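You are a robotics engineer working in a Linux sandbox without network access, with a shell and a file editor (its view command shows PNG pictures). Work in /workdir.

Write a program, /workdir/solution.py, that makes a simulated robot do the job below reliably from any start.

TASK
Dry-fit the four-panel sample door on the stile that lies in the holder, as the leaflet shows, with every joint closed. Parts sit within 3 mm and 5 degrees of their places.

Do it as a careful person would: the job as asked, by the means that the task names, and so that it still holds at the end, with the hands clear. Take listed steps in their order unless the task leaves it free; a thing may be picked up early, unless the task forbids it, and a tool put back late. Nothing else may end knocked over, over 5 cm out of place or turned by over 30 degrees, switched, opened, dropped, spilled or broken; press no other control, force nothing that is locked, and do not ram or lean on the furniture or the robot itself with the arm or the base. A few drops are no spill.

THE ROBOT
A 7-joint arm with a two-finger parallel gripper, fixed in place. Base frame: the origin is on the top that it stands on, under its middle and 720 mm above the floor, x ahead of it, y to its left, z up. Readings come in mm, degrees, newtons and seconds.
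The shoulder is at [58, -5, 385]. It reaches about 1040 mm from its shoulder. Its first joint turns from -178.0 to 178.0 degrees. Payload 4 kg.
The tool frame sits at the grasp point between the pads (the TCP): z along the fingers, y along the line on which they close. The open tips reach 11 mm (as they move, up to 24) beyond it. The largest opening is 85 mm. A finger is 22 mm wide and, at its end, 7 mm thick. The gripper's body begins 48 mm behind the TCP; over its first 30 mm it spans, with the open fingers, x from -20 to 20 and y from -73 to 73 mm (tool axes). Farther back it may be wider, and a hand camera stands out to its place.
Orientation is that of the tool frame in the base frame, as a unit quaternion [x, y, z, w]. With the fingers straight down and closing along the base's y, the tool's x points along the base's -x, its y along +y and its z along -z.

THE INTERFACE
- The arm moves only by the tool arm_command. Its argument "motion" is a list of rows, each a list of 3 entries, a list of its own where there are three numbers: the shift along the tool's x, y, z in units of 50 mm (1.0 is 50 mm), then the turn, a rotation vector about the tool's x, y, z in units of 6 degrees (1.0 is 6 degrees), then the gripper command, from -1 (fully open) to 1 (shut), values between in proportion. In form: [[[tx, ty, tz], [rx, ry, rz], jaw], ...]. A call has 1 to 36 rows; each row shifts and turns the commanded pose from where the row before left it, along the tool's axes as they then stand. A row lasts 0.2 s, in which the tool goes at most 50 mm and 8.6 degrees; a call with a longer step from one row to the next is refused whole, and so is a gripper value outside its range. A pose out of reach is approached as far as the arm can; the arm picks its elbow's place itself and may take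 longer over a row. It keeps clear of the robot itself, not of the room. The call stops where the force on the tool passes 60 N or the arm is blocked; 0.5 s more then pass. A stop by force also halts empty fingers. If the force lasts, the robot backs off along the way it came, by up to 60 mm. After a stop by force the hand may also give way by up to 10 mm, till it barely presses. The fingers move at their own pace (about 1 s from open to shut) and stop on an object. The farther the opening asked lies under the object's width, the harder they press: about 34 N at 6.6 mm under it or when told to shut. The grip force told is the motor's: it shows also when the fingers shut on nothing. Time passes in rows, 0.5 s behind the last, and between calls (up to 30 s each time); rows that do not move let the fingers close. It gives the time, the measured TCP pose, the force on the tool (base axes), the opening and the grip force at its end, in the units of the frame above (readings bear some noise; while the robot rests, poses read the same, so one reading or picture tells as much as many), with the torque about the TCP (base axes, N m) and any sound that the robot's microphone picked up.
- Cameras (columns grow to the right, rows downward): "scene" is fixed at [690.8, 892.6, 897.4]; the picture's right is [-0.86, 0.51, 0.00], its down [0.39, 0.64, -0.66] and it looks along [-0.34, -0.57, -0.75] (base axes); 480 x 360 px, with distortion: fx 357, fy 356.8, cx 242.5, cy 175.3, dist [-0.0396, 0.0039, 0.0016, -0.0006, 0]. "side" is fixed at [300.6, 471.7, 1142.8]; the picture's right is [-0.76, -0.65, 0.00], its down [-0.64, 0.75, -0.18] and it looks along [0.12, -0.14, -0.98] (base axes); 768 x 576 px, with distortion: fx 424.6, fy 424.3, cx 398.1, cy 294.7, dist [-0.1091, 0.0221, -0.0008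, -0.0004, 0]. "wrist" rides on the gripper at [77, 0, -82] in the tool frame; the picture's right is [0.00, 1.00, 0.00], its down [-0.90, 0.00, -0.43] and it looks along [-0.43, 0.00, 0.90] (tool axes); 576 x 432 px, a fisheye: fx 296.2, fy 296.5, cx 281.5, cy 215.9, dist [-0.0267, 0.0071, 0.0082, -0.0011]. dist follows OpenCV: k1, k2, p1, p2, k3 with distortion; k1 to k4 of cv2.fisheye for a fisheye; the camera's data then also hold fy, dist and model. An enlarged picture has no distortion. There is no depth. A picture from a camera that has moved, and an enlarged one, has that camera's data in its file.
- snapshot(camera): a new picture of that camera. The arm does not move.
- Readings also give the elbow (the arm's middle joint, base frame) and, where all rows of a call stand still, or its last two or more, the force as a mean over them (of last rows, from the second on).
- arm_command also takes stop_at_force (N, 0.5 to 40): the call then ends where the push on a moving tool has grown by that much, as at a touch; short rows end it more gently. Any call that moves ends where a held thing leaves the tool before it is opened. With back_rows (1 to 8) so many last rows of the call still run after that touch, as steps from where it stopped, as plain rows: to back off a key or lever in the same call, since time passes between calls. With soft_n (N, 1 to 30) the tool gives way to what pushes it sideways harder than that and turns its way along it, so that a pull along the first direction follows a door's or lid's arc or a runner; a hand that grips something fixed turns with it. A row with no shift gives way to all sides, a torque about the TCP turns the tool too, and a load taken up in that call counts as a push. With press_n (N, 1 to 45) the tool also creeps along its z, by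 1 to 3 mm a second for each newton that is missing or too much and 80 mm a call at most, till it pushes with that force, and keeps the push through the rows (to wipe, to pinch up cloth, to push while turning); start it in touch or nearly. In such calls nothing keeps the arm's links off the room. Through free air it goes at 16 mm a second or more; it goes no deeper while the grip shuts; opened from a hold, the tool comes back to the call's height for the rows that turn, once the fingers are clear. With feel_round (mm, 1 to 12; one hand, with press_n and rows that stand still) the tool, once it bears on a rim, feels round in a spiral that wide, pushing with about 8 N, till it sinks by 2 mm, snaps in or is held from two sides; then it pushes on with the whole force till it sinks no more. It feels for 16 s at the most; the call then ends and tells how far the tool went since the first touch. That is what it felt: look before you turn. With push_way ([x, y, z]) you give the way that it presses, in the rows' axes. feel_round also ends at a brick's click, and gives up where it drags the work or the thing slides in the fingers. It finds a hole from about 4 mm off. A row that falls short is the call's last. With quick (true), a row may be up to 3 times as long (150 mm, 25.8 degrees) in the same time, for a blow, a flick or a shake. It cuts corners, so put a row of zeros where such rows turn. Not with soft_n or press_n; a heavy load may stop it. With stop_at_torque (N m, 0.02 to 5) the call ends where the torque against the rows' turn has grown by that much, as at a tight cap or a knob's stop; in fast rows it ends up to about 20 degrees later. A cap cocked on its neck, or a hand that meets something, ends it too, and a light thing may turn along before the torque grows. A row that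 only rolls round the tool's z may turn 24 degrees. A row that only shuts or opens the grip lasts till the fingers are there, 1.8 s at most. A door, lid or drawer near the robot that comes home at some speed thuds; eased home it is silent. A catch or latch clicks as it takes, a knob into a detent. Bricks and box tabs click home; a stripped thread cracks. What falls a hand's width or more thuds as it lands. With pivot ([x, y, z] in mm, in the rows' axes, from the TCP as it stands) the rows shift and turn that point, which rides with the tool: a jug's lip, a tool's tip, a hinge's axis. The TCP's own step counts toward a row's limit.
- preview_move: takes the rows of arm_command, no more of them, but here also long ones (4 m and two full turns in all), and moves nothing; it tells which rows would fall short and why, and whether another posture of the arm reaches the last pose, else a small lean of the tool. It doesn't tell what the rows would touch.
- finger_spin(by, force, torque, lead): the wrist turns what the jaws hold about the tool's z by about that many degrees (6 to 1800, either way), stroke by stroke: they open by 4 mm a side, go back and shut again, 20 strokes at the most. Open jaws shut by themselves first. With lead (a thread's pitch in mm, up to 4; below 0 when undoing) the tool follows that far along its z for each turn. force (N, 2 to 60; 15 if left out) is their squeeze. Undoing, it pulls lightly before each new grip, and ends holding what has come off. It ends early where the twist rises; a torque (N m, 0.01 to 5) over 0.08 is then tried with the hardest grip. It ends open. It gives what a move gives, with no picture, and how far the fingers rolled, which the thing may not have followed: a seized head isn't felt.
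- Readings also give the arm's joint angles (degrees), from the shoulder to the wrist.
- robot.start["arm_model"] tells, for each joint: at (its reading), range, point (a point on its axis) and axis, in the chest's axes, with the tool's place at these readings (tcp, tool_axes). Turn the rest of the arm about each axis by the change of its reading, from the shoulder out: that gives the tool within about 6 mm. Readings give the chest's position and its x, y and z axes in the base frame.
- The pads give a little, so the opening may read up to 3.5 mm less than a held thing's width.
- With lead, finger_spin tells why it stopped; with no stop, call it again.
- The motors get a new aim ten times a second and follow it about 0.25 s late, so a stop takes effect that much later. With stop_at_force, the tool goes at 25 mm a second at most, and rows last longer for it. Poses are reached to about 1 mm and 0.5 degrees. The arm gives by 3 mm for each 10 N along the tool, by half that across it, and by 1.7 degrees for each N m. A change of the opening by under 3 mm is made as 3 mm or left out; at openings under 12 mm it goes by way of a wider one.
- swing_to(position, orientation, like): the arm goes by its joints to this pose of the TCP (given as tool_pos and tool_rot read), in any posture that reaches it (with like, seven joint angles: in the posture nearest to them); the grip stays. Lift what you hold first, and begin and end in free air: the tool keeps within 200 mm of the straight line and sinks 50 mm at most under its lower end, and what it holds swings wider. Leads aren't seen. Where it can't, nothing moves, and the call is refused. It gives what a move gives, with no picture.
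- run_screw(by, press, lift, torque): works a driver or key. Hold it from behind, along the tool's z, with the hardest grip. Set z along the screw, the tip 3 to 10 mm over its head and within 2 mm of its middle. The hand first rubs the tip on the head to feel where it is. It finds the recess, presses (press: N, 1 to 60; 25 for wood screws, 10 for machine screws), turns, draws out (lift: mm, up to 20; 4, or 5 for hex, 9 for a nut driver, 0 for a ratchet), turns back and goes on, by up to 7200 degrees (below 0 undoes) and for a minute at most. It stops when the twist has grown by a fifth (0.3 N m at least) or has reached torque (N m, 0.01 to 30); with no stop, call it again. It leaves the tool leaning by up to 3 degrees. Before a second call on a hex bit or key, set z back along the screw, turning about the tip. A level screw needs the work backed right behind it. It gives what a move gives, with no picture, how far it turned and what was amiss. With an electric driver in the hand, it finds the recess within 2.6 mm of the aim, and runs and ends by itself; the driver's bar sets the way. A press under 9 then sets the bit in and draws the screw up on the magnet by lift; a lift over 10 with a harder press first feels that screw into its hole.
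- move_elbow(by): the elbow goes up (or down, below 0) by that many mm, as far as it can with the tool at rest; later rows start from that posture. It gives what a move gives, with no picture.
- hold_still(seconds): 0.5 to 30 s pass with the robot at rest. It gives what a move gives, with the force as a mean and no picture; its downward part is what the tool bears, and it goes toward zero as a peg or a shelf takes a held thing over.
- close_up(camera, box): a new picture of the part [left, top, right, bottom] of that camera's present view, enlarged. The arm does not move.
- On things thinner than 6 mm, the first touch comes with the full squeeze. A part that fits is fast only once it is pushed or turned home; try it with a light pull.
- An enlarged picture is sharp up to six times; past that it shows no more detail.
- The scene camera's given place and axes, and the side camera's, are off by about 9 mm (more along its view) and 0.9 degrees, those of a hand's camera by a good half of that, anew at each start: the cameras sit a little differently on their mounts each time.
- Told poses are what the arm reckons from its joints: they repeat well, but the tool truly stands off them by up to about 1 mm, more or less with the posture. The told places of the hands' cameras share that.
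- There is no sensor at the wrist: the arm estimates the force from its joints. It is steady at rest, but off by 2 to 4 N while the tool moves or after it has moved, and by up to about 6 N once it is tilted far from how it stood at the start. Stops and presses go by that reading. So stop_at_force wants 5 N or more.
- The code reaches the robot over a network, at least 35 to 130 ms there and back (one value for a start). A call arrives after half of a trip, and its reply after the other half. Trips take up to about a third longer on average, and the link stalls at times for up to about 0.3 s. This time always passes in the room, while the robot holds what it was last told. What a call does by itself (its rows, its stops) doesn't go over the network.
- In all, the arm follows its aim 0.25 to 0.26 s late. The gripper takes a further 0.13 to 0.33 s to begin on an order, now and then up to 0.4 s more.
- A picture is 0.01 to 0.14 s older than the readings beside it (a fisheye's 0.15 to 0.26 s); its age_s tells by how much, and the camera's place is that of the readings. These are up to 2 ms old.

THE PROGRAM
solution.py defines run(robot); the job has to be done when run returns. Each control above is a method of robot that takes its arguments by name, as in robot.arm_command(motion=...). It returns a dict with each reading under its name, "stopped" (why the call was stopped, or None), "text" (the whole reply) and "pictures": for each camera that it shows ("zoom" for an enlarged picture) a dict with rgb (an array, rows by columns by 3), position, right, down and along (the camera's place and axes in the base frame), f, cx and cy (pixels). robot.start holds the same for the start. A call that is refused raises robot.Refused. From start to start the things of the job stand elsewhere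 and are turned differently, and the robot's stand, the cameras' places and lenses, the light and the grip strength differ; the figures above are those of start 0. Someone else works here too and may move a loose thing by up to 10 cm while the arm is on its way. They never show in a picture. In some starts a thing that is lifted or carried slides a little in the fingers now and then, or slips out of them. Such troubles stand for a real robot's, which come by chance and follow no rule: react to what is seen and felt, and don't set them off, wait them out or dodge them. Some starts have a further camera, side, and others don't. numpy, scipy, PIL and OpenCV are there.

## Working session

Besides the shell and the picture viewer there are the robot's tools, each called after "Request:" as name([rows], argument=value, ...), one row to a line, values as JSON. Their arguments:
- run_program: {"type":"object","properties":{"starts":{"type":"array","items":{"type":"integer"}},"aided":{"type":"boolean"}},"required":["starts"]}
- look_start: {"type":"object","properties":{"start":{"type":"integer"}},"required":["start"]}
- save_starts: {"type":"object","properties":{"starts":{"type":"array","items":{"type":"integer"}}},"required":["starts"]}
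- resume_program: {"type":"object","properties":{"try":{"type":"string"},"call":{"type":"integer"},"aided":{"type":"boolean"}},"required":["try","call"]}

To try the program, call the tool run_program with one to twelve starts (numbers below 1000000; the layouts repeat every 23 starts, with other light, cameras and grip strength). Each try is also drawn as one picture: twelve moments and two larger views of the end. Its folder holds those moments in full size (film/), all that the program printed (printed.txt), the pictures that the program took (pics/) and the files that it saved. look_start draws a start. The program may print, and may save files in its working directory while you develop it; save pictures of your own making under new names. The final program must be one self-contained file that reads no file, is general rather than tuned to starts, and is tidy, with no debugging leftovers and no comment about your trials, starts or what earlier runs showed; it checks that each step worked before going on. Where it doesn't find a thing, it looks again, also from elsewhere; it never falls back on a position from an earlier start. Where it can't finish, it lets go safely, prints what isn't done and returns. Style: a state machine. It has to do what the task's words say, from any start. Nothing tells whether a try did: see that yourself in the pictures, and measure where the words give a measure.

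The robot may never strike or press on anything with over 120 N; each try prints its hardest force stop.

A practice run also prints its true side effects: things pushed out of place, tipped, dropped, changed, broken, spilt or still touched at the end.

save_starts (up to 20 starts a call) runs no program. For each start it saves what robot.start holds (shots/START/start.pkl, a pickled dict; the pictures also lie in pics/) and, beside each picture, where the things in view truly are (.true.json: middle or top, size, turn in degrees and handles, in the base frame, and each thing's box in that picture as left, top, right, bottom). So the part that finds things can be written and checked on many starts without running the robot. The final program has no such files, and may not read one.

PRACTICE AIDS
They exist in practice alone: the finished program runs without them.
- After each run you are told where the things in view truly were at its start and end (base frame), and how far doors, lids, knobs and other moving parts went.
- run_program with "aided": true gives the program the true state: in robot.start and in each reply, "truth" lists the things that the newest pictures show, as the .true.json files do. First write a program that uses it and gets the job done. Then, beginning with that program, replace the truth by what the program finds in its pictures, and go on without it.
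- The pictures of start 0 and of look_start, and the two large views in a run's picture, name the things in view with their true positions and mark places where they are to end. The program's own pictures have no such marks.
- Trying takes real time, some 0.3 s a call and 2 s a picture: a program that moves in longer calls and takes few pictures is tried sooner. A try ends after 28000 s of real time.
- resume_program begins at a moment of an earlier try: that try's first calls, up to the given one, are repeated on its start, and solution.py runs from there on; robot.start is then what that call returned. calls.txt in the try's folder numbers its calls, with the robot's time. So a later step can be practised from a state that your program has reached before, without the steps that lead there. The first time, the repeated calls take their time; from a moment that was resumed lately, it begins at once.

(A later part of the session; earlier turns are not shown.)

```bash
cd /workdir; cat src/a_geom.py src/b_vision.py
```

```text
import functools
import itertools

import cv2
import numpy as np
from scipy.optimize import least_squares
from scipy.spatial import ConvexHull, cKDTree
from scipy.spatial.transform import Rotation


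# ----------------------------------------------------------------------------
# Rigid poses: 4 x 4 matrices, in millimetres and degrees
# ----------------------------------------------------------------------------

def pose_of(position=(0, 0, 0), turn=(0, 0, 0)):
    """The pose with this position and rotation vector."""
    pose = np.eye(4)
    pose[:3, :3] = Rotation.from_rotvec(np.radians(turn)).as_matrix()
    pose[:3, 3] = position
    return pose


def shift(x=0.0, y=0.0, z=0.0):
    return pose_of((x, y, z))


def spin(x=0.0, y=0.0, z=0.0):
    return pose_of(turn=(x, y, z))


def twist_of(pose):
    """Position and rotation vector of a pose, as six numbers."""
    return np.r_[pose[:3, 3], np.degrees(Rotation.from_matrix(pose[:3, :3]).as_rotvec())]


def from_twist(twist):
    return pose_of(twist[:3], twist[3:])


def inverse(pose):
    return np.linalg.inv(pose)


def between(a, b):
    """The twist that takes pose a to pose b, in the axes of a."""
    return twist_of(inverse(a) @ b)


def apply(pose, points):
    return np.asarray(points, float) @ pose[:3, :3].T + pose[:3, 3]


def yaw_of(pose):
    return np.degrees(np.arctan2(pose[1, 0], pose[0, 0]))


def wrap(angle):
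    return (angle + 180.0) % 360.0 - 180.0


def norm(vectors):
    return np.linalg.norm(vectors, axis=-1)


def hand_down(yaw, lean=0.0):
    """Fingers down, camera toward yaw; a positive lean tips the hand away from its camera."""
    return spin(z=yaw) @ spin(y=-lean) @ spin(x=180)


# ----------------------------------------------------------------------------
# Shapes: unions of convex solids. Every part has x along the door, y through
# it and z up, about its own middle.
# ----------------------------------------------------------------------------

class Shape:
    """Convex solids, each given by its corners, with sample points along the outer edges."""

    def __init__(self, solids, spacing=2.0):
        self.solids, planes = solids, []
        for corners in solids:
            faces = ConvexHull(corners).equations
            planes.append(faces[np.unique(faces.round(4) + 0.0, axis=0, return_index=True)[1]])
        self.planes = np.vstack(planes)
        self.starts = np.cumsum([0] + [len(p) for p in planes[:-1]])
        self.low, self.high = np.vstack(solids).min(0), np.vstack(solids).max(0)
        edges = []
        for corners, faces in zip(solids, planes):
            on = np.abs(corners @ faces[:, :3].T + faces[:, 3]) < 1e-3
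            for i, j in itertools.combinations(range(len(corners)), 2):
                if (on[i] & on[j]).sum() == 2:
                    edges.append(self.edge(corners[i], corners[j], faces[on[i] & on[j], :3], spacing))
        self.points, self.tangents, self.faces = map(np.concatenate, zip(*edges))
        self.lines = np.repeat(np.arange(len(edges)), [len(e[0]) for e in edges])

    def edge(self, a, b, faces, spacing):
        """Points, tangents and face normals where this edge is not buried in another solid."""
        count = round(norm(b - a) / spacing - 0.4)
        points = a + (b - a) * (np.arange(count)[:, None] + 0.5) / max(count, 1)
        for mix in ((1, -0.2), (-0.2, 1)):
            points = points[~self.holds(points + 0.05 * np.dot(mix, faces))]
        count = len(points)
        return points, np.tile((b - a) / norm(b - a), (count, 1)), np.tile(faces, (count, 1, 1))

    def distance(self, points):
        """About how far outside the solid each point lies; below zero inside."""
        heights = points @ self.planes[:, :3].T + self.planes[:, 3]
        return np.maximum.reduceat(heights, self.starts, axis=1).min(1)

    def holds(self, points):
        return self.distance(points) < 0

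    def hides(self, eye, points, margin):
        """Which points this solid hides from the eye (both in its own frame)."""
        heights = points @ self.planes[:, :3].T + self.planes[:, 3] - margin
        rates = (eye - points) @ self.planes[:, :3].T
        rates[np.abs(rates) < 1e-9] = 1e-9
        crossing = -heights / rates
        enters = np.maximum.reduceat(np.where(rates < 0, crossing, 0), self.starts, axis=1)
        leaves = np.minimum.reduceat(np.where(rates > 0, crossing, 1), self.starts, axis=1)
        return (leaves > enters).any(1)

    def corners(self):
        return box(*np.column_stack([self.low, self.high]).ravel())


def box(x0, x1, y0, y1, z0, z1):
    return np.array(list(itertools.product((x0, x1), (y0, y1), (z0, z1))), float)


def slab(length, width, z0, z1, x=0.0, y=0.0):
    return box(x - length / 2, x + length / 2, y - width / 2, y + width / 2, z0, z1)


def tenon(length, height, x=0.0):
    """A tongue with chamfered upper and lower ends."""
    half, cut = height / 2, 2 * CHAMFER
    return np.vstack([slab(length, TONGUE, CHAMFER - half, half - CHAMFER, x),
                      slab(length - cut, TONGUE - cut, -half, half, x)])


THICK = 26.0            # of stiles, rails and muntins
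GROOVE = 7.6            # width of the grooves
GROOVE_DEPTH = 8.0
TONGUE = 7.0            # thickness of tenons and panel rims
CHAMFER = 1.2
TENON = 24.0            # length of a rail's tenons
RAIL = 140.0            # a rail from shoulder to shoulder
STILE_LENGTH = 424.0
STILE_HEIGHT = 40.0
STILE_TOP = 52.0        # top of the stile in the holder
RAIL_WIDTH = {"wide": 60.0, "lock": 50.0, "narrow": 40.0}
RAIL_PLACE = {"wide": -170.0, "lock": -15.0, "narrow": 180.0}
BAY_WIDTH = {"short": 100.0, "long": 150.0}
BAY_PLACE = {"short": -90.0, "long": 85.0}
PANEL_HEIGHT = 70.5
MUNTIN_HEIGHT = 30.0


def cheeks(length, height):
    return [slab(length, (THICK - GROOVE) / 2, -height / 2, height / 2, y=side * (THICK + GROOVE) / 4)
            for side in (-1, 1)]


def stile_shape():
    ends = [-STILE_LENGTH / 2, STILE_LENGTH / 2]
    ends[1:1] = [x + side * (RAIL_WIDTH[name] / 2 - 8.8)
                 for name, x in RAIL_PLACE.items() for side in (-1, 1)]
    tops = (20, -6, 12, -6, 12, -6, 20)
    core = [box(a, b, -GROOVE / 2, GROOVE / 2, -20, top) for a, b, top in zip(ends, ends[1:], tops)]
    return Shape(cheeks(STILE_LENGTH, STILE_HEIGHT) + core)


def rail_shape(name):
    half = RAIL_WIDTH[name] / 2
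    left = -half if name == "wide" else GROOVE_DEPTH - half
    right = half if name == "narrow" else half - GROOVE_DEPTH
    core = box(left, right, -GROOVE / 2, GROOVE / 2, -RAIL / 2, RAIL / 2)
    return Shape(cheeks(2 * half, RAIL) + [core, tenon(2 * half - 18, RAIL + 2 * TENON)])


def muntin_shape(bay):
    body, core = BAY_WIDTH[bay] - 2, MUNTIN_HEIGHT - 2 * GROOVE_DEPTH
    stubs = [tenon(7.0, core, side * (body + 7) / 2) for side in (-1, 1)]
    return Shape(cheeks(body, MUNTIN_HEIGHT) + [slab(body, GROOVE, -core / 2, core / 2)] + stubs)


def panel_shape(bay):
    def layer(inset, thickness):
        half = PANEL_HEIGHT / 2 - inset
        return slab(BAY_WIDTH[bay] + 14 - 2 * inset, thickness, -half, half)

    return Shape([np.vstack([layer(0, TONGUE - 2 * CHAMFER), layer(1.5, TONGUE)]),
                  np.vstack([layer(9.6, TONGUE), layer(21, 16)])])


def finger_reach(opening):
    """How far the finger tips reach beyond the TCP."""
    return float(np.interp(opening, (0, 26, 50, 70, 85), (24, 23.5, 20.5, 16, 11)))


@functools.cache
def hand_shape(opening, with_camera=True):
    """The gripper with its camera in the tool frame, about as it takes up room."""
    half, tip = opening / 2, finger_reach(opening)
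    solids = [slab(40, 76, -100, -48)]
    if with_camera:
        solids += [slab(76, 90, -260, -95), box(-50, -25, -18, 18, -120, -80),
                   box(66, 101, -18, 18, -110, -80), box(30, 88, -46, 46, -170, -135)]
    for side in (-1, 1):
        solids.append(slab(23, 10, tip - 40, tip, y=side * (half + 5)))
        solids.append(np.vstack([slab(38, 20, tip - 44, tip - 36, y=side * (half + 10)),
                                 slab(38, 62, -75, -62, y=side * 41)]))
    return Shape(solids, spacing=6.0)


STILE = stile_shape()
LOOSE_STILE = Shape([slab(STILE_LENGTH, THICK, -20, 20)])
RAILS = {name: rail_shape(name) for name in RAIL_WIDTH}
MUNTINS = {bay: muntin_shape(bay) for bay in BAY_WIDTH}
PANELS = {bay: panel_shape(bay) for bay in BAY_WIDTH}
HOLDER = Shape([slab(470, 100, 0, 12)]
               + [slab(22, 67, 12, 36, x=s * 224) for s in (-1, 1)]
               + [slab(89, 20, 12, 36, x=s * 145.5, y=t * 23.5) for s in (-1, 1) for t in (-1, 1)])
BLOCK = Shape([slab(100, 270, 0, 34)])
STAND = Shape([slab(130, 220, 0, 12)]
              + [slab(130, 7, 12, 20, y=y + s * 8) for y in (-90, -30, 30, 90) for s in (-1, 1)])


# ----------------------------------------------------------------------------
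# Vision: fitting the edges of known shapes to pictures
# ----------------------------------------------------------------------------

class View:
    """A picture with its lens, its pose and the solids that may block its sight."""

    def __init__(self, picture, correction=np.eye(4)):
        self.rgb = np.asarray(picture["rgb"], np.float32)
        axes = np.column_stack([picture["right"], picture["down"], picture["along"]])
        self.told = pose_of(picture["position"],
                            np.degrees(Rotation.from_matrix(axes).as_rotvec()))
        self.pose = self.told @ correction
        self.focal = np.array([picture["f"], picture.get("fy", picture["f"])], float)
        self.centre = np.array([picture["cx"], picture["cy"]], float)
        self.model, self.dist = picture.get("model"), picture.get("dist")
        self.size = np.array(self.rgb.shape[1::-1])
        self.blockers = []
        self.blurred = {}
        self.unblocked = None

    def project(self, points):
        """Pixels of points in the base frame; far outside for those out of sight."""
        p = apply(inverse(self.pose), points)
        flat = p[..., :2] / np.maximum(p[..., 2:], 1e-3)
        r = np.maximum(norm(flat), 1e-9)[..., None]
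        if self.model == "fisheye":
            angle = np.arctan(r)
            flat = flat / r * angle * np.polyval([*self.dist[::-1], 1], angle ** 2)
        elif self.model == "radial":
            k1, k2, p1, p2, k3 = self.dist
            x, y, rr = flat[..., :1], flat[..., 1:], np.minimum(r * r, 4)
            flat = flat * np.polyval([k3, k2, k1, 1], rr) + np.concatenate(
                [2 * p1 * x * y + p2 * (rr + 2 * x * x), p1 * (rr + 2 * y * y) + 2 * p2 * x * y], -1)
        return np.where(r < 2.2, flat * self.focal + self.centre, -1e4)

    def shows(self, pixels, margin=3):
        return ((pixels > margin) & (pixels < self.size - 1 - margin)).all(-1)

    def sees(self, points, blockers):
        seen = self.shows(self.project(points))
        for shape, pose, margin in blockers + self.blockers:
            local = inverse(pose)
            seen[seen] = ~shape.hides(apply(local, self.pose[:3, 3]), apply(local, points[seen]),
                                      margin)
        return seen

    def clear(self):
        """The pixels that none of the blockers covers."""
        if self.unblocked is None:
            covered = np.zeros(self.rgb.shape[:2], np.uint8)
            for shape, pose, _ in self.blockers:
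                for solid in shape.solids:
                    rim = (solid[:, None] + solid) / 2
                    pixels = self.project(apply(pose, rim.reshape(-1, 3)))
                    pixels = pixels[pixels[:, 0] > -1e3].astype(np.int32)
                    if len(pixels):
                        cv2.fillConvexPoly(covered, cv2.convexHull(pixels), 1)
            self.unblocked = cv2.dilate(covered, np.ones((13, 13))) == 0
        return self.unblocked

    def sample(self, pixels, blur):
        if blur not in self.blurred:
            self.blurred[blur] = cv2.GaussianBlur(self.rgb, (0, 0), blur)
        grid = pixels.reshape(len(pixels), -1, 2).astype(np.float32)
        colours = cv2.remap(self.blurred[blur], grid, None, cv2.INTER_LINEAR,
                            borderMode=cv2.BORDER_REPLICATE)
        return colours.reshape(*pixels.shape[:-1], 3)


class Probe:
    """What one picture shows across each visible edge point of a shape."""

    def __init__(self, view, shape, pose, others, reach, step=1):
        points = apply(pose, shape.points)
        blockers = [(shape, pose, -0.05)] + [(s, p, 0.3) for s, p in others]
        eye = apply(inverse(pose), view.pose[:3, 3])
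        fronts = (np.einsum("nij,nj->ni", shape.faces, eye - shape.points) > 0).sum(1)
        index = np.flatnonzero(fronts > 0)
        index = index[view.sees(points[index], blockers)]
        pixels = view.project(points[index])
        along = view.project(points[index] + shape.tangents[index] @ pose[:3, :3].T) - pixels
        depth = norm(points[index] - view.pose[:3, 3])
        facing = norm(along) * depth / view.focal[0]
        keep = (facing > 0.12) & ~self.crowded(pixels, along, depth, shape.lines[index])
        self.index, self.pixels = index[keep], pixels[keep]
        self.weight = np.minimum(facing[keep] * 1.5, 1) * np.where(fronts[self.index] == 1, 1.0, 0.5)
        along = along[keep] / norm(along[keep])[:, None]
        self.normal = along[:, ::-1] * (1, -1)
        self.step, self.reach = step, reach
        local = shape.points[self.index]
        self.slopes = np.column_stack(
            [((view.project(apply(pose @ from_twist(0.02 * unit), local)) - self.pixels)
              * self.normal).sum(1) for unit in np.eye(6)]) / (0.02 * step)
        self.offsets = np.zeros((len(local), 2 * reach + 1))
        self.peaks = self.offsets.copy()
        if len(local):
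            self.find_peaks(view, along)

    @staticmethod
    def crowded(pixels, along, depth, lines):
        """Points that lie too close beside a nearer, parallel edge to be told from it."""
        hidden = np.zeros(len(pixels), bool)
        if len(pixels) > 1:
            unit = along / np.maximum(norm(along), 1e-6)[:, None]
            radius = max(4.0, 1.5 * np.percentile(norm(along), 90))
            i, j = cKDTree(pixels).query_pairs(radius, output_type="ndarray").T
            across = np.abs(((pixels[j] - pixels[i]) * unit[i, ::-1] * (1, -1)).sum(1))
            close = (lines[i] != lines[j]) & (across < 3) & (np.abs((unit[i] * unit[j]).sum(1)) > 0.95)
            close &= np.abs(depth[i] - depth[j]) > 3
            hidden[np.where(depth[i] > depth[j], i, j)[close]] = True
        return hidden

    def find_peaks(self, view, along):
        across = np.arange(-self.reach - 2, self.reach + 3) * self.step
        grid = (self.pixels[:, None, None] + across[:, None, None] * self.normal[:, None, None]
                + np.array([-2, -1, 0, 1, 2])[:, None] * 1.2 * along[:, None, None])
        colours = view.sample(grid, 0.7 * self.step).mean(2)
        rise = norm(colours[:, 2:] - colours[:, :-2]) / 2
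        left, mid, right = rise[:, :-2], rise[:, 1:-1], rise[:, 2:]
        strength = np.maximum(mid - 1.5, 0)
        strength *= (mid >= left) & (mid > right) & view.shows(grid[:, 2:-2, 2], 1)
        self.peaks = strength / (strength + 7)
        bend = np.minimum(left - 2 * mid + right, -1e-6)
        self.offsets = (np.arange(-self.reach, self.reach + 1)
                        + np.clip(0.5 * (left - right) / bend, -0.5, 0.5))

    def match(self, twist, width):
        """The offset and the worth of the best edge near where the twist puts each point."""
        worth = self.peaks * np.exp(-0.5 * ((self.offsets - (self.slopes @ twist)[:, None]) / width) ** 2)
        best = worth.argmax(1)[:, None]
        return (np.take_along_axis(self.offsets, best, 1)[:, 0],
                np.take_along_axis(worth, best, 1)[:, 0])


class Fit:
    """The pose of a shape that best explains its edges in some pictures.

    spread holds the expected error of the guess, as a twist about the pivot.
    support tells, for each axis, which share of the edges that fix it were found.
    """

    def __init__(self, views, shape, guess, spread, others=(), pivot=(0, 0, 0)):
        self.views, self.shape, self.others = views, shape, list(others)
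        self.guess = self.pose = guess
        self.basis = np.diag(np.asarray(spread, float))
        self.basis[:3, 3:] = np.radians(np.cross(pivot, self.basis[3:, 3:])).T
        self.support, self.seen = np.zeros(6), np.zeros(6)
        self.covariance = self.basis @ self.basis.T
        self.count, self.score = 0, 0.0
        probes = self.probes(1)
        if sum(len(p.index) for p in probes) < 8:
            return
        travel = 2.5 * np.percentile(np.abs(np.vstack([p.slopes for p in probes]) @ self.basis), 99, 0)
        while travel.max() > 3:
            step = max(1, int(np.ceil(travel.max() / 14)))
            self.search(travel, step)
            travel = np.minimum(travel, 2.5 * step)
        for widths in ((3, 2.5, 2, 1.5), (2, 1.5, 1.2, 1.0), (1.2, 1.0, 1.0)):
            self.refine(widths)

    def probes(self, reach, step=1):
        return [Probe(v, self.shape, self.pose, self.others, reach, step) for v in self.views]

    def search(self, travel, step):
        """Try a grid of poses along the three axes that move the edges most."""
        reach = 26
        probes = self.probes(reach, step)
        slopes = np.vstack([p.slopes for p in probes]) @ self.basis
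        if not len(slopes):
            return
        table = np.vstack([p.peaks * p.weight[:, None] for p in probes]).astype(np.float32)
        table = np.maximum(table, 0.75 * cv2.dilate(table, np.ones((1, 3))))
        table = np.maximum(table, 0.35 * cv2.dilate(table, np.ones((1, 3))))
        table = np.pad(table, ((0, 0), (1, 1)))
        axes = np.argsort(-travel)[:3]
        unit = 1 / np.maximum(np.percentile(np.abs(slopes[:, axes]), 99, 0), 1e-6)
        counts = np.minimum(np.ceil(travel[axes] / step), 14)
        grid = np.array(list(itertools.product(*(np.arange(-n, n + 1) for n in counts)))) * unit
        thin = slice(None, None, len(slopes) // 700 + 1)
        slopes, table = slopes[thin], table[thin]
        column = np.clip(np.rint(grid.astype(np.float32) @ slopes[:, axes].T.astype(np.float32))
                         + reach + 1, 0, 2 * reach + 2).astype(np.int16)
        off = np.linalg.solve(self.basis, between(self.guess, self.pose))[axes]
        score = table[np.arange(len(table)), column].sum(1) - 0.3 * ((grid + off) ** 2).sum(1)
        self.pose = self.pose @ from_twist(self.basis[:, axes] @ grid[score.argmax()])

    def refine(self, widths):
        probes = self.probes(7)
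        slopes = np.vstack([p.slopes for p in probes])
        if not len(slopes):
            return
        share = np.concatenate([p.weight for p in probes])
        prior = inverse(self.basis @ self.basis.T)
        off, twist = between(self.guess, self.pose), np.zeros(6)
        for width in widths:
            offset, worth = map(np.concatenate, zip(*(p.match(twist, width) for p in probes)))
            weighted = slopes.T * worth * share / 1.5
            self.covariance = inverse(weighted @ slopes + prior)
            twist = self.covariance @ (weighted @ offset - prior @ off)
        self.pose = self.pose @ from_twist(twist)
        found = worth > 0.2
        pull = (slopes / np.maximum(np.abs(slopes).max(0), 1e-9)) ** 2 * share[:, None]
        self.seen = pull.sum(0)
        self.support = found @ pull / np.maximum(self.seen, 1e-9)
        self.count, self.score = len(found), float(found @ share / share.sum())


def calibrate(sightings, stile):
    """How the hand camera sits on its mount, from (view, fit) pairs of the stile in the holder."""
    arm_error = np.diag([0.35, 0.35, 0.35, 0.05, 0.05, 0.05]) ** 2
    seen = [(view.told, inverse(view.pose) @ fit.pose,
             np.linalg.cholesky(inverse(fit.covariance + arm_error)).T) for view, fit in sightings]
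    spread = np.array([4, 4, 6, 0.6, 0.6, 0.6, 30, 30, 0.4, 0.08, 0.05, 5])

    def errors(x):
        mount, pose = from_twist(x[:6]), stile @ from_twist(x[6:])
        return np.concatenate([w @ between(pose, told @ mount @ relative)
                               for told, relative, w in seen] + [x / spread])

    best = least_squares(errors, np.zeros(12), loss="soft_l1", f_scale=2.0)
    return from_twist(best.x[:6]), stile @ from_twist(best.x[6:]), float(np.abs(best.fun).max())
```

```bash
cd /workdir; cat src/c_survey.py src/d_arm.py; cat /tmp/main.py; cat dev/lib.py; ls runs dev
```

```text
# ----------------------------------------------------------------------------
# Survey: finding things on the bench without a guess
# ----------------------------------------------------------------------------

class Survey:
    """Pictures laid flat onto level planes, in which the top outlines of things are sought."""

    CELL = 3.0
    BINS = 12

    def __init__(self, views, middle=(250, 0), half=900):
        self.views = views
        self.origin = np.asarray(middle[:2], float) - half
        steps = np.arange(0, 2 * half, self.CELL)
        self.grid = np.stack(np.meshgrid(steps, steps), -1) + self.origin
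        self.planes = {}
        self.bench, self.bare = self.find_bench()

    def flatten(self, view, z):
        """The picture as it falls on the plane at height z, and where that is valid."""
        points = np.dstack([self.grid, np.full(self.grid.shape[:2], z)])
        pixels = view.project(points)
        cells = np.clip(pixels, 0, view.size - 1).astype(int)
        valid = view.shows(pixels) & view.clear()[cells[..., 1], cells[..., 0]]
        return view.sample(pixels, 0.7), valid

    def find_bench(self):
        """The cells within the bench top, and those where its green shows."""
        bare = np.zeros(self.grid.shape[:2], bool)
        for view in self.views:
            flat, valid = self.flatten(view, 0.0)
            bare |= valid & is_green(flat)
        bare = cv2.morphologyEx(bare.astype(np.uint8), cv2.MORPH_OPEN, np.ones((3, 3)))
        _, labels, stats, _ = cv2.connectedComponentsWithStats(bare)
        large = np.isin(labels, 1 + np.flatnonzero(stats[1:, cv2.CC_STAT_AREA] > 400))
        bench = np.zeros_like(bare)
        if large.any():
            cv2.fillConvexPoly(bench, cv2.convexHull(cv2.findNonZero(large.astype(np.uint8))), 1)
        return cv2.dilate(bench, np.ones((21, 21))) > 0, bare > 0

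    def edges(self, z):
        """For each direction of a normal, how plainly the pictures show an edge at this height."""
        if z not in self.planes:
            angles = np.pi * np.arange(self.BINS) / self.BINS
            total = np.zeros((self.BINS, *self.grid.shape[:2]), np.float32)
            count = np.zeros(self.grid.shape[:2], np.float32)
            for view in self.views:
                flat, valid = self.flatten(view, z)
                gx, gy = (cv2.Sobel(flat, cv2.CV_32F, *axis) / 8 for axis in ((1, 0), (0, 1)))
                xx, xy, yy = (gx * gx).sum(2), (gx * gy).sum(2), (gy * gy).sum(2)
                strength = np.sqrt(xx + yy)
                strength = valid * strength / (strength + 12) / (xx + yy + 1e-3)
                for k, angle in enumerate(angles):
                    agree = (xx - yy) * float(np.cos(2 * angle)) + 2 * xy * float(np.sin(2 * angle))
                    total[k] += np.maximum(agree * strength, 0)
                count += valid
            total /= np.maximum(count, 1)
            self.planes[z] = np.stack([cv2.GaussianBlur(t, (0, 0), 0.8) for t in total])
        return self.planes[z]

    def cells(self, points):
        return np.rint((np.asarray(points)[..., :2] - self.origin) / self.CELL).astype(int)

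    def claim(self, shape, pose):
        """Leave the room that a known thing takes out of further searches."""
        taken = np.zeros(self.bare.shape, np.uint8)
        cv2.fillConvexPoly(taken, cv2.convexHull(self.cells(apply(pose, shape.corners()))), 1)
        self.bench = self.bench & (taken == 0)

    def candidates(self, outline, count=4):
        """The likeliest places, as (score, pose on the bench), of an outline of (z, length, width, x, y)."""
        height, width = self.bare.shape
        spots = np.flatnonzero(self.bench & ~self.bare)
        if not len(spots):
            return []
        sides = []
        for z, length, across, x, y in outline:
            for axis, (run, gap) in enumerate(((length, across), (across, length))):
                marks = np.linspace(-0.45, 0.45, int(np.clip(run / 14, 3, 14))) * run
                points = np.array(list(itertools.product(marks, (-gap / 2, gap / 2))))
                sides.append((z, axis, (points[:, ::-1] if axis else points) + (x, y)))
        yaws = np.arange(0, 180, 1.5 if outline[0][1] > 300 else 3.0)
        best, best_yaw = np.zeros(len(spots)), np.zeros(len(spots))
        for yaw in yaws:
            sums, weights = np.zeros((2, len(spots)), np.float32), np.zeros(2)
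            for z, axis, points in sides:
                normal = round((yaw + 90 * (1 - axis)) * self.BINS / 180) % self.BINS
                plane = self.edges(z)[normal].ravel()
                steps = np.rint(points @ spin(z=yaw)[:2, :2].T / self.CELL).astype(int) @ (1, width)
                for step in steps:
                    sums[axis] += plane.take(spots + step, mode="clip")
                weights[axis] += len(steps)
            score = np.sqrt(sums[0] * sums[1] / weights.prod())
            best_yaw[score > best] = yaw
            best = np.maximum(best, score)
        places, found = self.grid.reshape(-1, 2)[spots], []
        for _ in range(count):
            k = best.argmax()
            found.append((float(best[k]), shift(*places[k]) @ spin(z=best_yaw[k])))
            best[norm(places - places[k]) < 15] = 0
        return found


def is_green(rgb):
    red, green, blue = np.moveaxis(rgb, -1, 0)
    return (green > 1.12 * red + 2) & (green > 0.98 * blue)


HOLDER_OUTLINE = ([(STILE_TOP, STILE_LENGTH, THICK, 0, 0), (12, 470, 100, 0, 0)]
                  + [(36, 22, 67, s * 224, 0) for s in (-1, 1)]
                  + [(36, 89, 67, s * 145.5, 0) for s in (-1, 1)])
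STILE_OUTLINE = [(STILE_HEIGHT, STILE_LENGTH, THICK, 0, 0)]
MUNTIN_OUTLINE = {bay: [(MUNTIN_HEIGHT, width - 2, THICK, 0, 0)] for bay, width in BAY_WIDTH.items()}
BLOCK_OUTLINE = [(34, 100, 270, 0, 0)]
STAND_OUTLINE = [(12, 130, 220, 0, 0)] + [(20, 130, 23, 0, y) for y in (-90, -30, 30, 90)]


# ----------------------------------------------------------------------------
# The arm: reach, moves and pictures
# ----------------------------------------------------------------------------

class Trouble(Exception):
    """A step did not work out."""


class Arm:
    """The robot, with the pose that it was last told (aim) and the pose that it reads (pose)."""

    FULL_OPENING = 85.0

    def __init__(self, robot):
        self.robot = robot
        model = robot.start["arm_model"]
        shoulder, elbow, wrist = (np.array(model["point"][i]) for i in (1, 3, 5))
        self.shoulder = np.array([*model["point"][0][:2], shoulder[2]]) + robot.start["chest position"]
        self.links = norm(np.array([elbow - shoulder, wrist - elbow, model["tcp"] - wrist]))
        self.limits = np.array(model["range"])
        self.jaw = -1.0
        self.mount = np.eye(4)
        self.read(robot.start)
        self.aim = self.pose
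        self.wrist_lens = View(robot.start["pictures"]["wrist"])
        self.camera = inverse(self.pose) @ self.wrist_lens.told

    def read(self, reply):
        self.reply = reply
        self.pose = pose_of(reply["tool_pos"], np.degrees(Rotation.from_quat(reply["tool_rot"]).as_rotvec()))
        self.force = np.array(reply.get("mean force", reply["wrist_force"]), float)
        self.opening = reply["gripper_width"]
        self.stopped = reply.get("stopped")

    # -- reach

    def posture(self, tool):
        """Joint angles for a tool pose with the elbow up, and the room left to the joint limits."""
        upper, fore, hand = self.links
        x, y, z = tool[:3, 3] - hand * tool[:3, 2] - self.shoulder
        cosine = (x * x + y * y + z * z - upper ** 2 - fore ** 2) / (2 * upper * fore)
        elbow = np.arccos(np.clip(cosine, -1, 1))
        base = np.arctan2(y, x)
        lift = np.arctan2(np.hypot(x, y), z) - np.arctan2(fore * np.sin(elbow), upper + fore * np.cos(elbow))
        base, lift, elbow = np.degrees([base, lift, elbow])
        rest = (spin(y=-lift - elbow) @ spin(z=-base) @ tool @ spin(z=180))[:3, :3]
        roll, pitch, turn = np.degrees([np.arctan2(rest[1, 2], rest[0, 2]), np.arccos(np.clip(rest[2, 2], -1, 1)),
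                                        np.arctan2(rest[2, 1], -rest[2, 0])])
        if abs(roll) > 120:
            roll, pitch, turn = wrap(roll + 180), -pitch, wrap(turn + 180)
        joints = np.array([base, lift, 0, elbow, -roll, pitch, -turn])
        room = np.minimum(joints - self.limits[:, 0], self.limits[:, 1] - joints)
        room[3] = min(2.5 * (self.limits[3, 1] - elbow), elbow - 22)
        return joints, float(room.min())

    def room(self, *tools):
        return min(self.posture(tool)[1] for tool in tools)

    def bearing(self, point):
        return float(np.degrees(np.arctan2(*(np.asarray(point)[:2] - self.shoulder[:2])[::-1])))

    def arc(self, start, goal, count):
        """Poses from start to goal, in which the wrist goes round the base and never winds up."""
        def polar(tool):
            wrist = tool[:3, 3] - self.links[2] * tool[:3, 2]
            bearing = self.bearing(wrist)
            yaw = np.degrees(np.arctan2(tool[0, 1], -tool[1, 1]))
            tilt = between(hand_down(yaw), tool)[3:]
            return np.r_[bearing, norm(wrist[:2] - self.shoulder[:2]), tool[2, 3], wrap(yaw - bearing), tilt]

        poses = []
        for bearing, radius, z, yaw, *tilt in np.linspace(polar(start), polar(goal), count + 1)[1:]:
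            tool = hand_down(bearing + yaw) @ spin(*tilt)
            tool[:3, 3] = self.shoulder + radius * spin(z=bearing)[:3, 0] + self.links[2] * tool[:3, 2]
            tool[2, 3] = z
            poses.append(tool)
        return poses

    # -- moves

    def follow(self, poses, step=30.0, turn=6.0, rest=1, **options):
        """Go through the poses in straight rows; False if a call was stopped on the way."""
        rows, last = [], self.aim
        for goal in poses:
            start, twist = last, between(last, goal)
            count = int(np.ceil(max(norm(twist[:3]) / step, norm(twist[3:]) / turn, 1e-6)))
            for k in range(1, count + 1):
                pose = start @ from_twist(twist * k / count)
                rows.append((between(last, pose), pose))
                last = pose
        rows += [(np.zeros(6), last)] * rest
        for first in range(0, len(rows), 36):
            batch = rows[first:first + 36]
            motion = [[(t[:3] / 50).tolist(), (t[3:] / 6).tolist(), self.jaw] for t, _ in batch]
            self.read(self.robot.arm_command(motion=motion, **options))
            self.aim = batch[-1][1]
            error = between(self.aim, self.pose)
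            if self.stopped or norm(error[:3]) > 15 or norm(error[3:]) > 5:
                self.aim = self.pose
                return False
        return True

    def move(self, *poses, **options):
        """Go through free air; being stopped is trouble."""
        if not self.follow(poses, **options):
            raise Trouble(f"the arm stopped short: {self.stopped}")
        error = between(self.aim, self.pose)
        drift = np.r_[0.3 * error[:3] if norm(error[:3]) < 1.2 else 0.8 * error[:3],
                      error[3:] * (norm(error[3:]) > 0.8)]
        self.aim = self.aim @ from_twist(drift)

    def swing(self, goal):
        """Go by the joints, into the elbow-up posture."""
        try:
            self.read(self.robot.swing_to(position=goal[:3, 3].tolist(),
                                          orientation=Rotation.from_matrix(goal[:3, :3]).as_quat().tolist(),
                                          like=self.posture(goal)[0].tolist()))
        except self.robot.Refused as refusal:
            raise Trouble(f"no way to swing the arm: {refusal}") from None
        self.aim = self.pose if self.stopped else goal
        if self.stopped:
            raise Trouble(f"the arm stopped short: {self.stopped}")

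    def grip(self, opening):
        self.jaw = float(np.clip(1 - 2 * opening / self.FULL_OPENING, -1, 1))
        self.follow([], rest=4)

    # -- pictures

    def snapshot(self):
        return self.wrist_view(self.robot.snapshot(camera="wrist"), "wrist")

    def close_up(self, points, margin=8.0):
        """An enlarged picture of the hand camera that holds these points."""
        lens = self.wrist_lens
        lens.pose = self.pose @ self.camera @ self.mount
        box = frame_around(lens, points, margin)
        return self.wrist_view(self.robot.close_up(camera="wrist", box=box), "zoom")

    def wrist_view(self, reply, name):
        view = View(reply["pictures"][name], self.mount)
        view.blockers = [(hand_shape(round(self.opening), with_camera=False), self.pose, 1.0)]
        return view


def frame_around(view, points, margin):
    """A box for close_up around the points, no smaller than the camera can enlarge sharply."""
    pixels = view.project(np.asarray(points, float))
    pixels = np.clip(pixels[pixels[:, 0] > -1e3], 0, view.size - 1)
    if not len(pixels):
        return [0, 0, *view.size.tolist()]
    low, high = pixels.min(0) - margin, pixels.max(0) + margin
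    half = np.minimum(np.maximum((high - low) / 2, view.size[0] / 12), view.size / 2)
    middle = np.clip((low + high) / 2, half, view.size - half)
    return np.r_[middle - half, middle + half].round().tolist()
def run(robot):
    arm=Arm(robot)
    S=Survey([View(robot.start['pictures']['scene'])]); door=S.candidates(HOLDER_OUTLINE,1)[0][1]
    arm.move(shift(z=max(0,400-arm.pose[2,3]))@arm.pose)
    def above(p,z,lean):
        T=hand_down(arm.bearing(p),lean); T[:3,3]=np.r_[p[:2],z]-(T@arm.camera)[:3,3]; return T
    first=True
    for u in (0,-170,-380,170,380):
        p=apply(door,[u,0,0]); p=p+40*spin(z=arm.bearing(p))[:3,0]
        T=max((above(p,500,l) for l in (12,20,28)),key=lambda T:min(arm.room(T),10))
        print(u,arm.posture(T))
        if first: arm.swing(T)
        else: arm.move(*arm.arc(arm.aim,T,8),step=45)
        first=False
        print(arm.reply['joint angles'])
        arm.snapshot()
import sys,json,glob,os,time,pickle
import numpy as np, cv2
from PIL import Image
np.set_printoptions(precision=2,suppress=True,linewidth=170)
for f in sorted(glob.glob('/workdir/src/[a-z]_*.py')): exec(compile(open(f).read(),f,'exec'),globals())
def load(path):
    path=path.replace('.png','')
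    d=json.load(open(path+'.json')); d['rgb']=np.array(Image.open(path+'.png').convert('RGB')); return d
def draw(view,items,name=None,scale=1):
    im=cv2.resize(view.rgb.astype(np.uint8),None,fx=scale,fy=scale,interpolation=cv2.INTER_CUBIC)
    for k,(shape,pose) in enumerate(items):
        p=Probe(view,shape,pose,[o for j,o in enumerate(items) if j!=k],4)
        if not len(p.index): continue
        off,w=p.match(np.zeros(6),1.0)
        for uv,ww in zip(p.pixels,w):
            cv2.circle(im,tuple(np.rint((uv+.5)*scale-.5).astype(int)),1,(0,0,255) if ww>0.2 else (255,0,0),-1)
    if name: Image.fromarray(im).save(name)
    return im
def mont(ims,cols,name='/tmp/a.png'):
    h=max(m.shape[0] for m in ims);w=max(m.shape[1] for m in ims)
    W=np.zeros((h*((len(ims)+cols-1)//cols),w*cols,3),np.uint8)
    for i,m in enumerate(ims): W[(i//cols)*h:(i//cols)*h+m.shape[0],(i%cols)*w:(i%cols)*w+m.shape[1]]=m
    Image.fromarray(W).save(name)
def lines(view,shape,pose,others=()):
    p=Probe(view,shape,pose,others,9); off,w=p.match(np.zeros(6),4.0)
    for l in np.unique(shape.lines[p.index]):
        m=(shape.lines[p.index]==l)&(w>0.25)
        if m.sum()<2: continue
        P=shape.points[p.index][m]; t=shape.tangents[p.index][m][0]; s=p.slopes[m,:3].mean(0)
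        print('  pt',P.mean(0),'t',t.argmax(),'n',m.sum(),'px %.2f'%np.median(off[m]),'slope',s,'mm',np.where(np.abs(s)>0.4*np.abs(s).max(),np.median(off[m])/np.where(np.abs(s)>1e-6,s,1),np.nan),'w %.2f'%w[m].mean())
dev:
kin.py
lib.py
mont.py
t1.py
t2.py
t3.py
t4.py

runs:
002_start0
003_start0
004_start0
005_start0
006_start0
007_start0
008_start0
009_start0
009_start1
009_start10
009_start11
009_start2
009_start3
009_start4
009_start5
009_start6
009_start7
009_start8
009_start9
```

```bash
cd /workdir; ls runs/009_start0 runs/009_start0/pics; cat shots/0/pics/000_scene.true.json 2>/dev/null | head -c 5000; ls shots/0 shots/0/pics; nproc
```

```text
runs/009_start0:
calls.txt
film
film.png
pics
printed.txt
solution.py

runs/009_start0/pics:
000_scene.json
000_scene.png
000_side.json
000_side.png
000_wrist.json
000_wrist.png
004_wrist.json
004_wrist.png
006_wrist.json
006_wrist.png
009_wrist.json
009_wrist.png
012_wrist.json
012_wrist.png
014_wrist.json
014_wrist.png
{"time_s": 0.0, "things": [{"name": "door stile", "centre": [368.0, 292.0, 20.0], "size": [424.0, 26.0, 40.0], "yaw": 93.0, "tilt": 180, "foot_top_z": [0.0, 40.0], "box": [207, 152, 288, 253]}, {"name": "wide door rail", "centre": [223.0, -103.0, 104.0], "size": [60.0, 26.0, 188.0], "yaw": 92.0, "tilt": 0, "foot_top_z": [10.0, 198.0], "box": [217, 71, 232, 116]}, {"name": "lock rail", "centre": [423.0, -96.0, 104.0], "size": [50.0, 26.0, 188.0], "yaw": 92.0, "tilt": 0, "foot_top_z": [10.0, 198.0], "box": [167, 90, 185, 134]}, {"name": "narrow door rail", "centre": [323.0, -99.0, 104.0], "size": [40.0, 26.0, 188.0], "yaw": 92.0, "tilt": 0, "foot_top_z": [10.0, 198.0], "box": [193, 81, 209, 124]}, {"name": "short raised panel", "centre": [395.0, 632.0, 47.0], "size": [114.0, 16.0, 70.0], "yaw": 101.0, "tilt":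 0, "foot_top_z": [12.0, 83.0], "box": [282, 264, 320, 310]}, {"name": "short raised panel", "centre": [277.0, 609.0, 47.0], "size": [114.0, 16.0, 70.0], "yaw": 101.0, "tilt": 0, "foot_top_z": [12.0, 83.0], "box": [313, 237, 352, 279]}, {"name": "short muntin", "centre": [433.0, 411.0, 15.0], "size": [112.0, 26.0, 30.0], "yaw": 85.0, "tilt": 0, "foot_top_z": [0.0, 30.0], "box": [233, 218, 255, 253]}, {"name": "long raised panel", "centre": [336.0, 621.0, 47.0], "size": [164.0, 16.0, 70.0], "yaw": 101.0, "tilt": 0, "foot_top_z": [12.0, 83.0], "box": [292, 245, 344, 301]}, {"name": "long raised panel", "centre": [218.0, 597.0, 47.0], "size": [164.0, 16.0, 70.0], "yaw": 101.0, "tilt": 0, "foot_top_z": [12.0, 83.0], "box": [320, 219, 374, 273]}, {"name": "long muntin", "centre": [428.0, 190.0, 15.0], "size": [162.0, 26.0, 30.0], "yaw": 95.0, "tilt": 0, "foot_top_z": [0.0, 30.0], "box": [197, 166, 228, 203]}, {"name": "door stile", "centre": [265.0, 270.0, 32.0], "size": [424.0, 26.0, 40.0], "yaw": 90.0, "tilt": 0, "foot_top_z": [12.0, 52.0], "box": [233, 134, 310, 228]}, {"name": "rail block", "centre": [323.0, -99.0, 17.0], "size": [100.0, 270.0, 34.0], "yaw": 92.0, "tilt": 0, "foot_top_z": [0.0, 34.0], "box": [165, 104, 241, 146]}]}shots/0:
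pics
start.pkl

shots/0/pics:
000_scene.json
000_scene.png
000_scene.true.json
000_side.json
000_side.png
000_side.true.json
000_wrist.json
000_wrist.png
000_wrist.true.json
2
```

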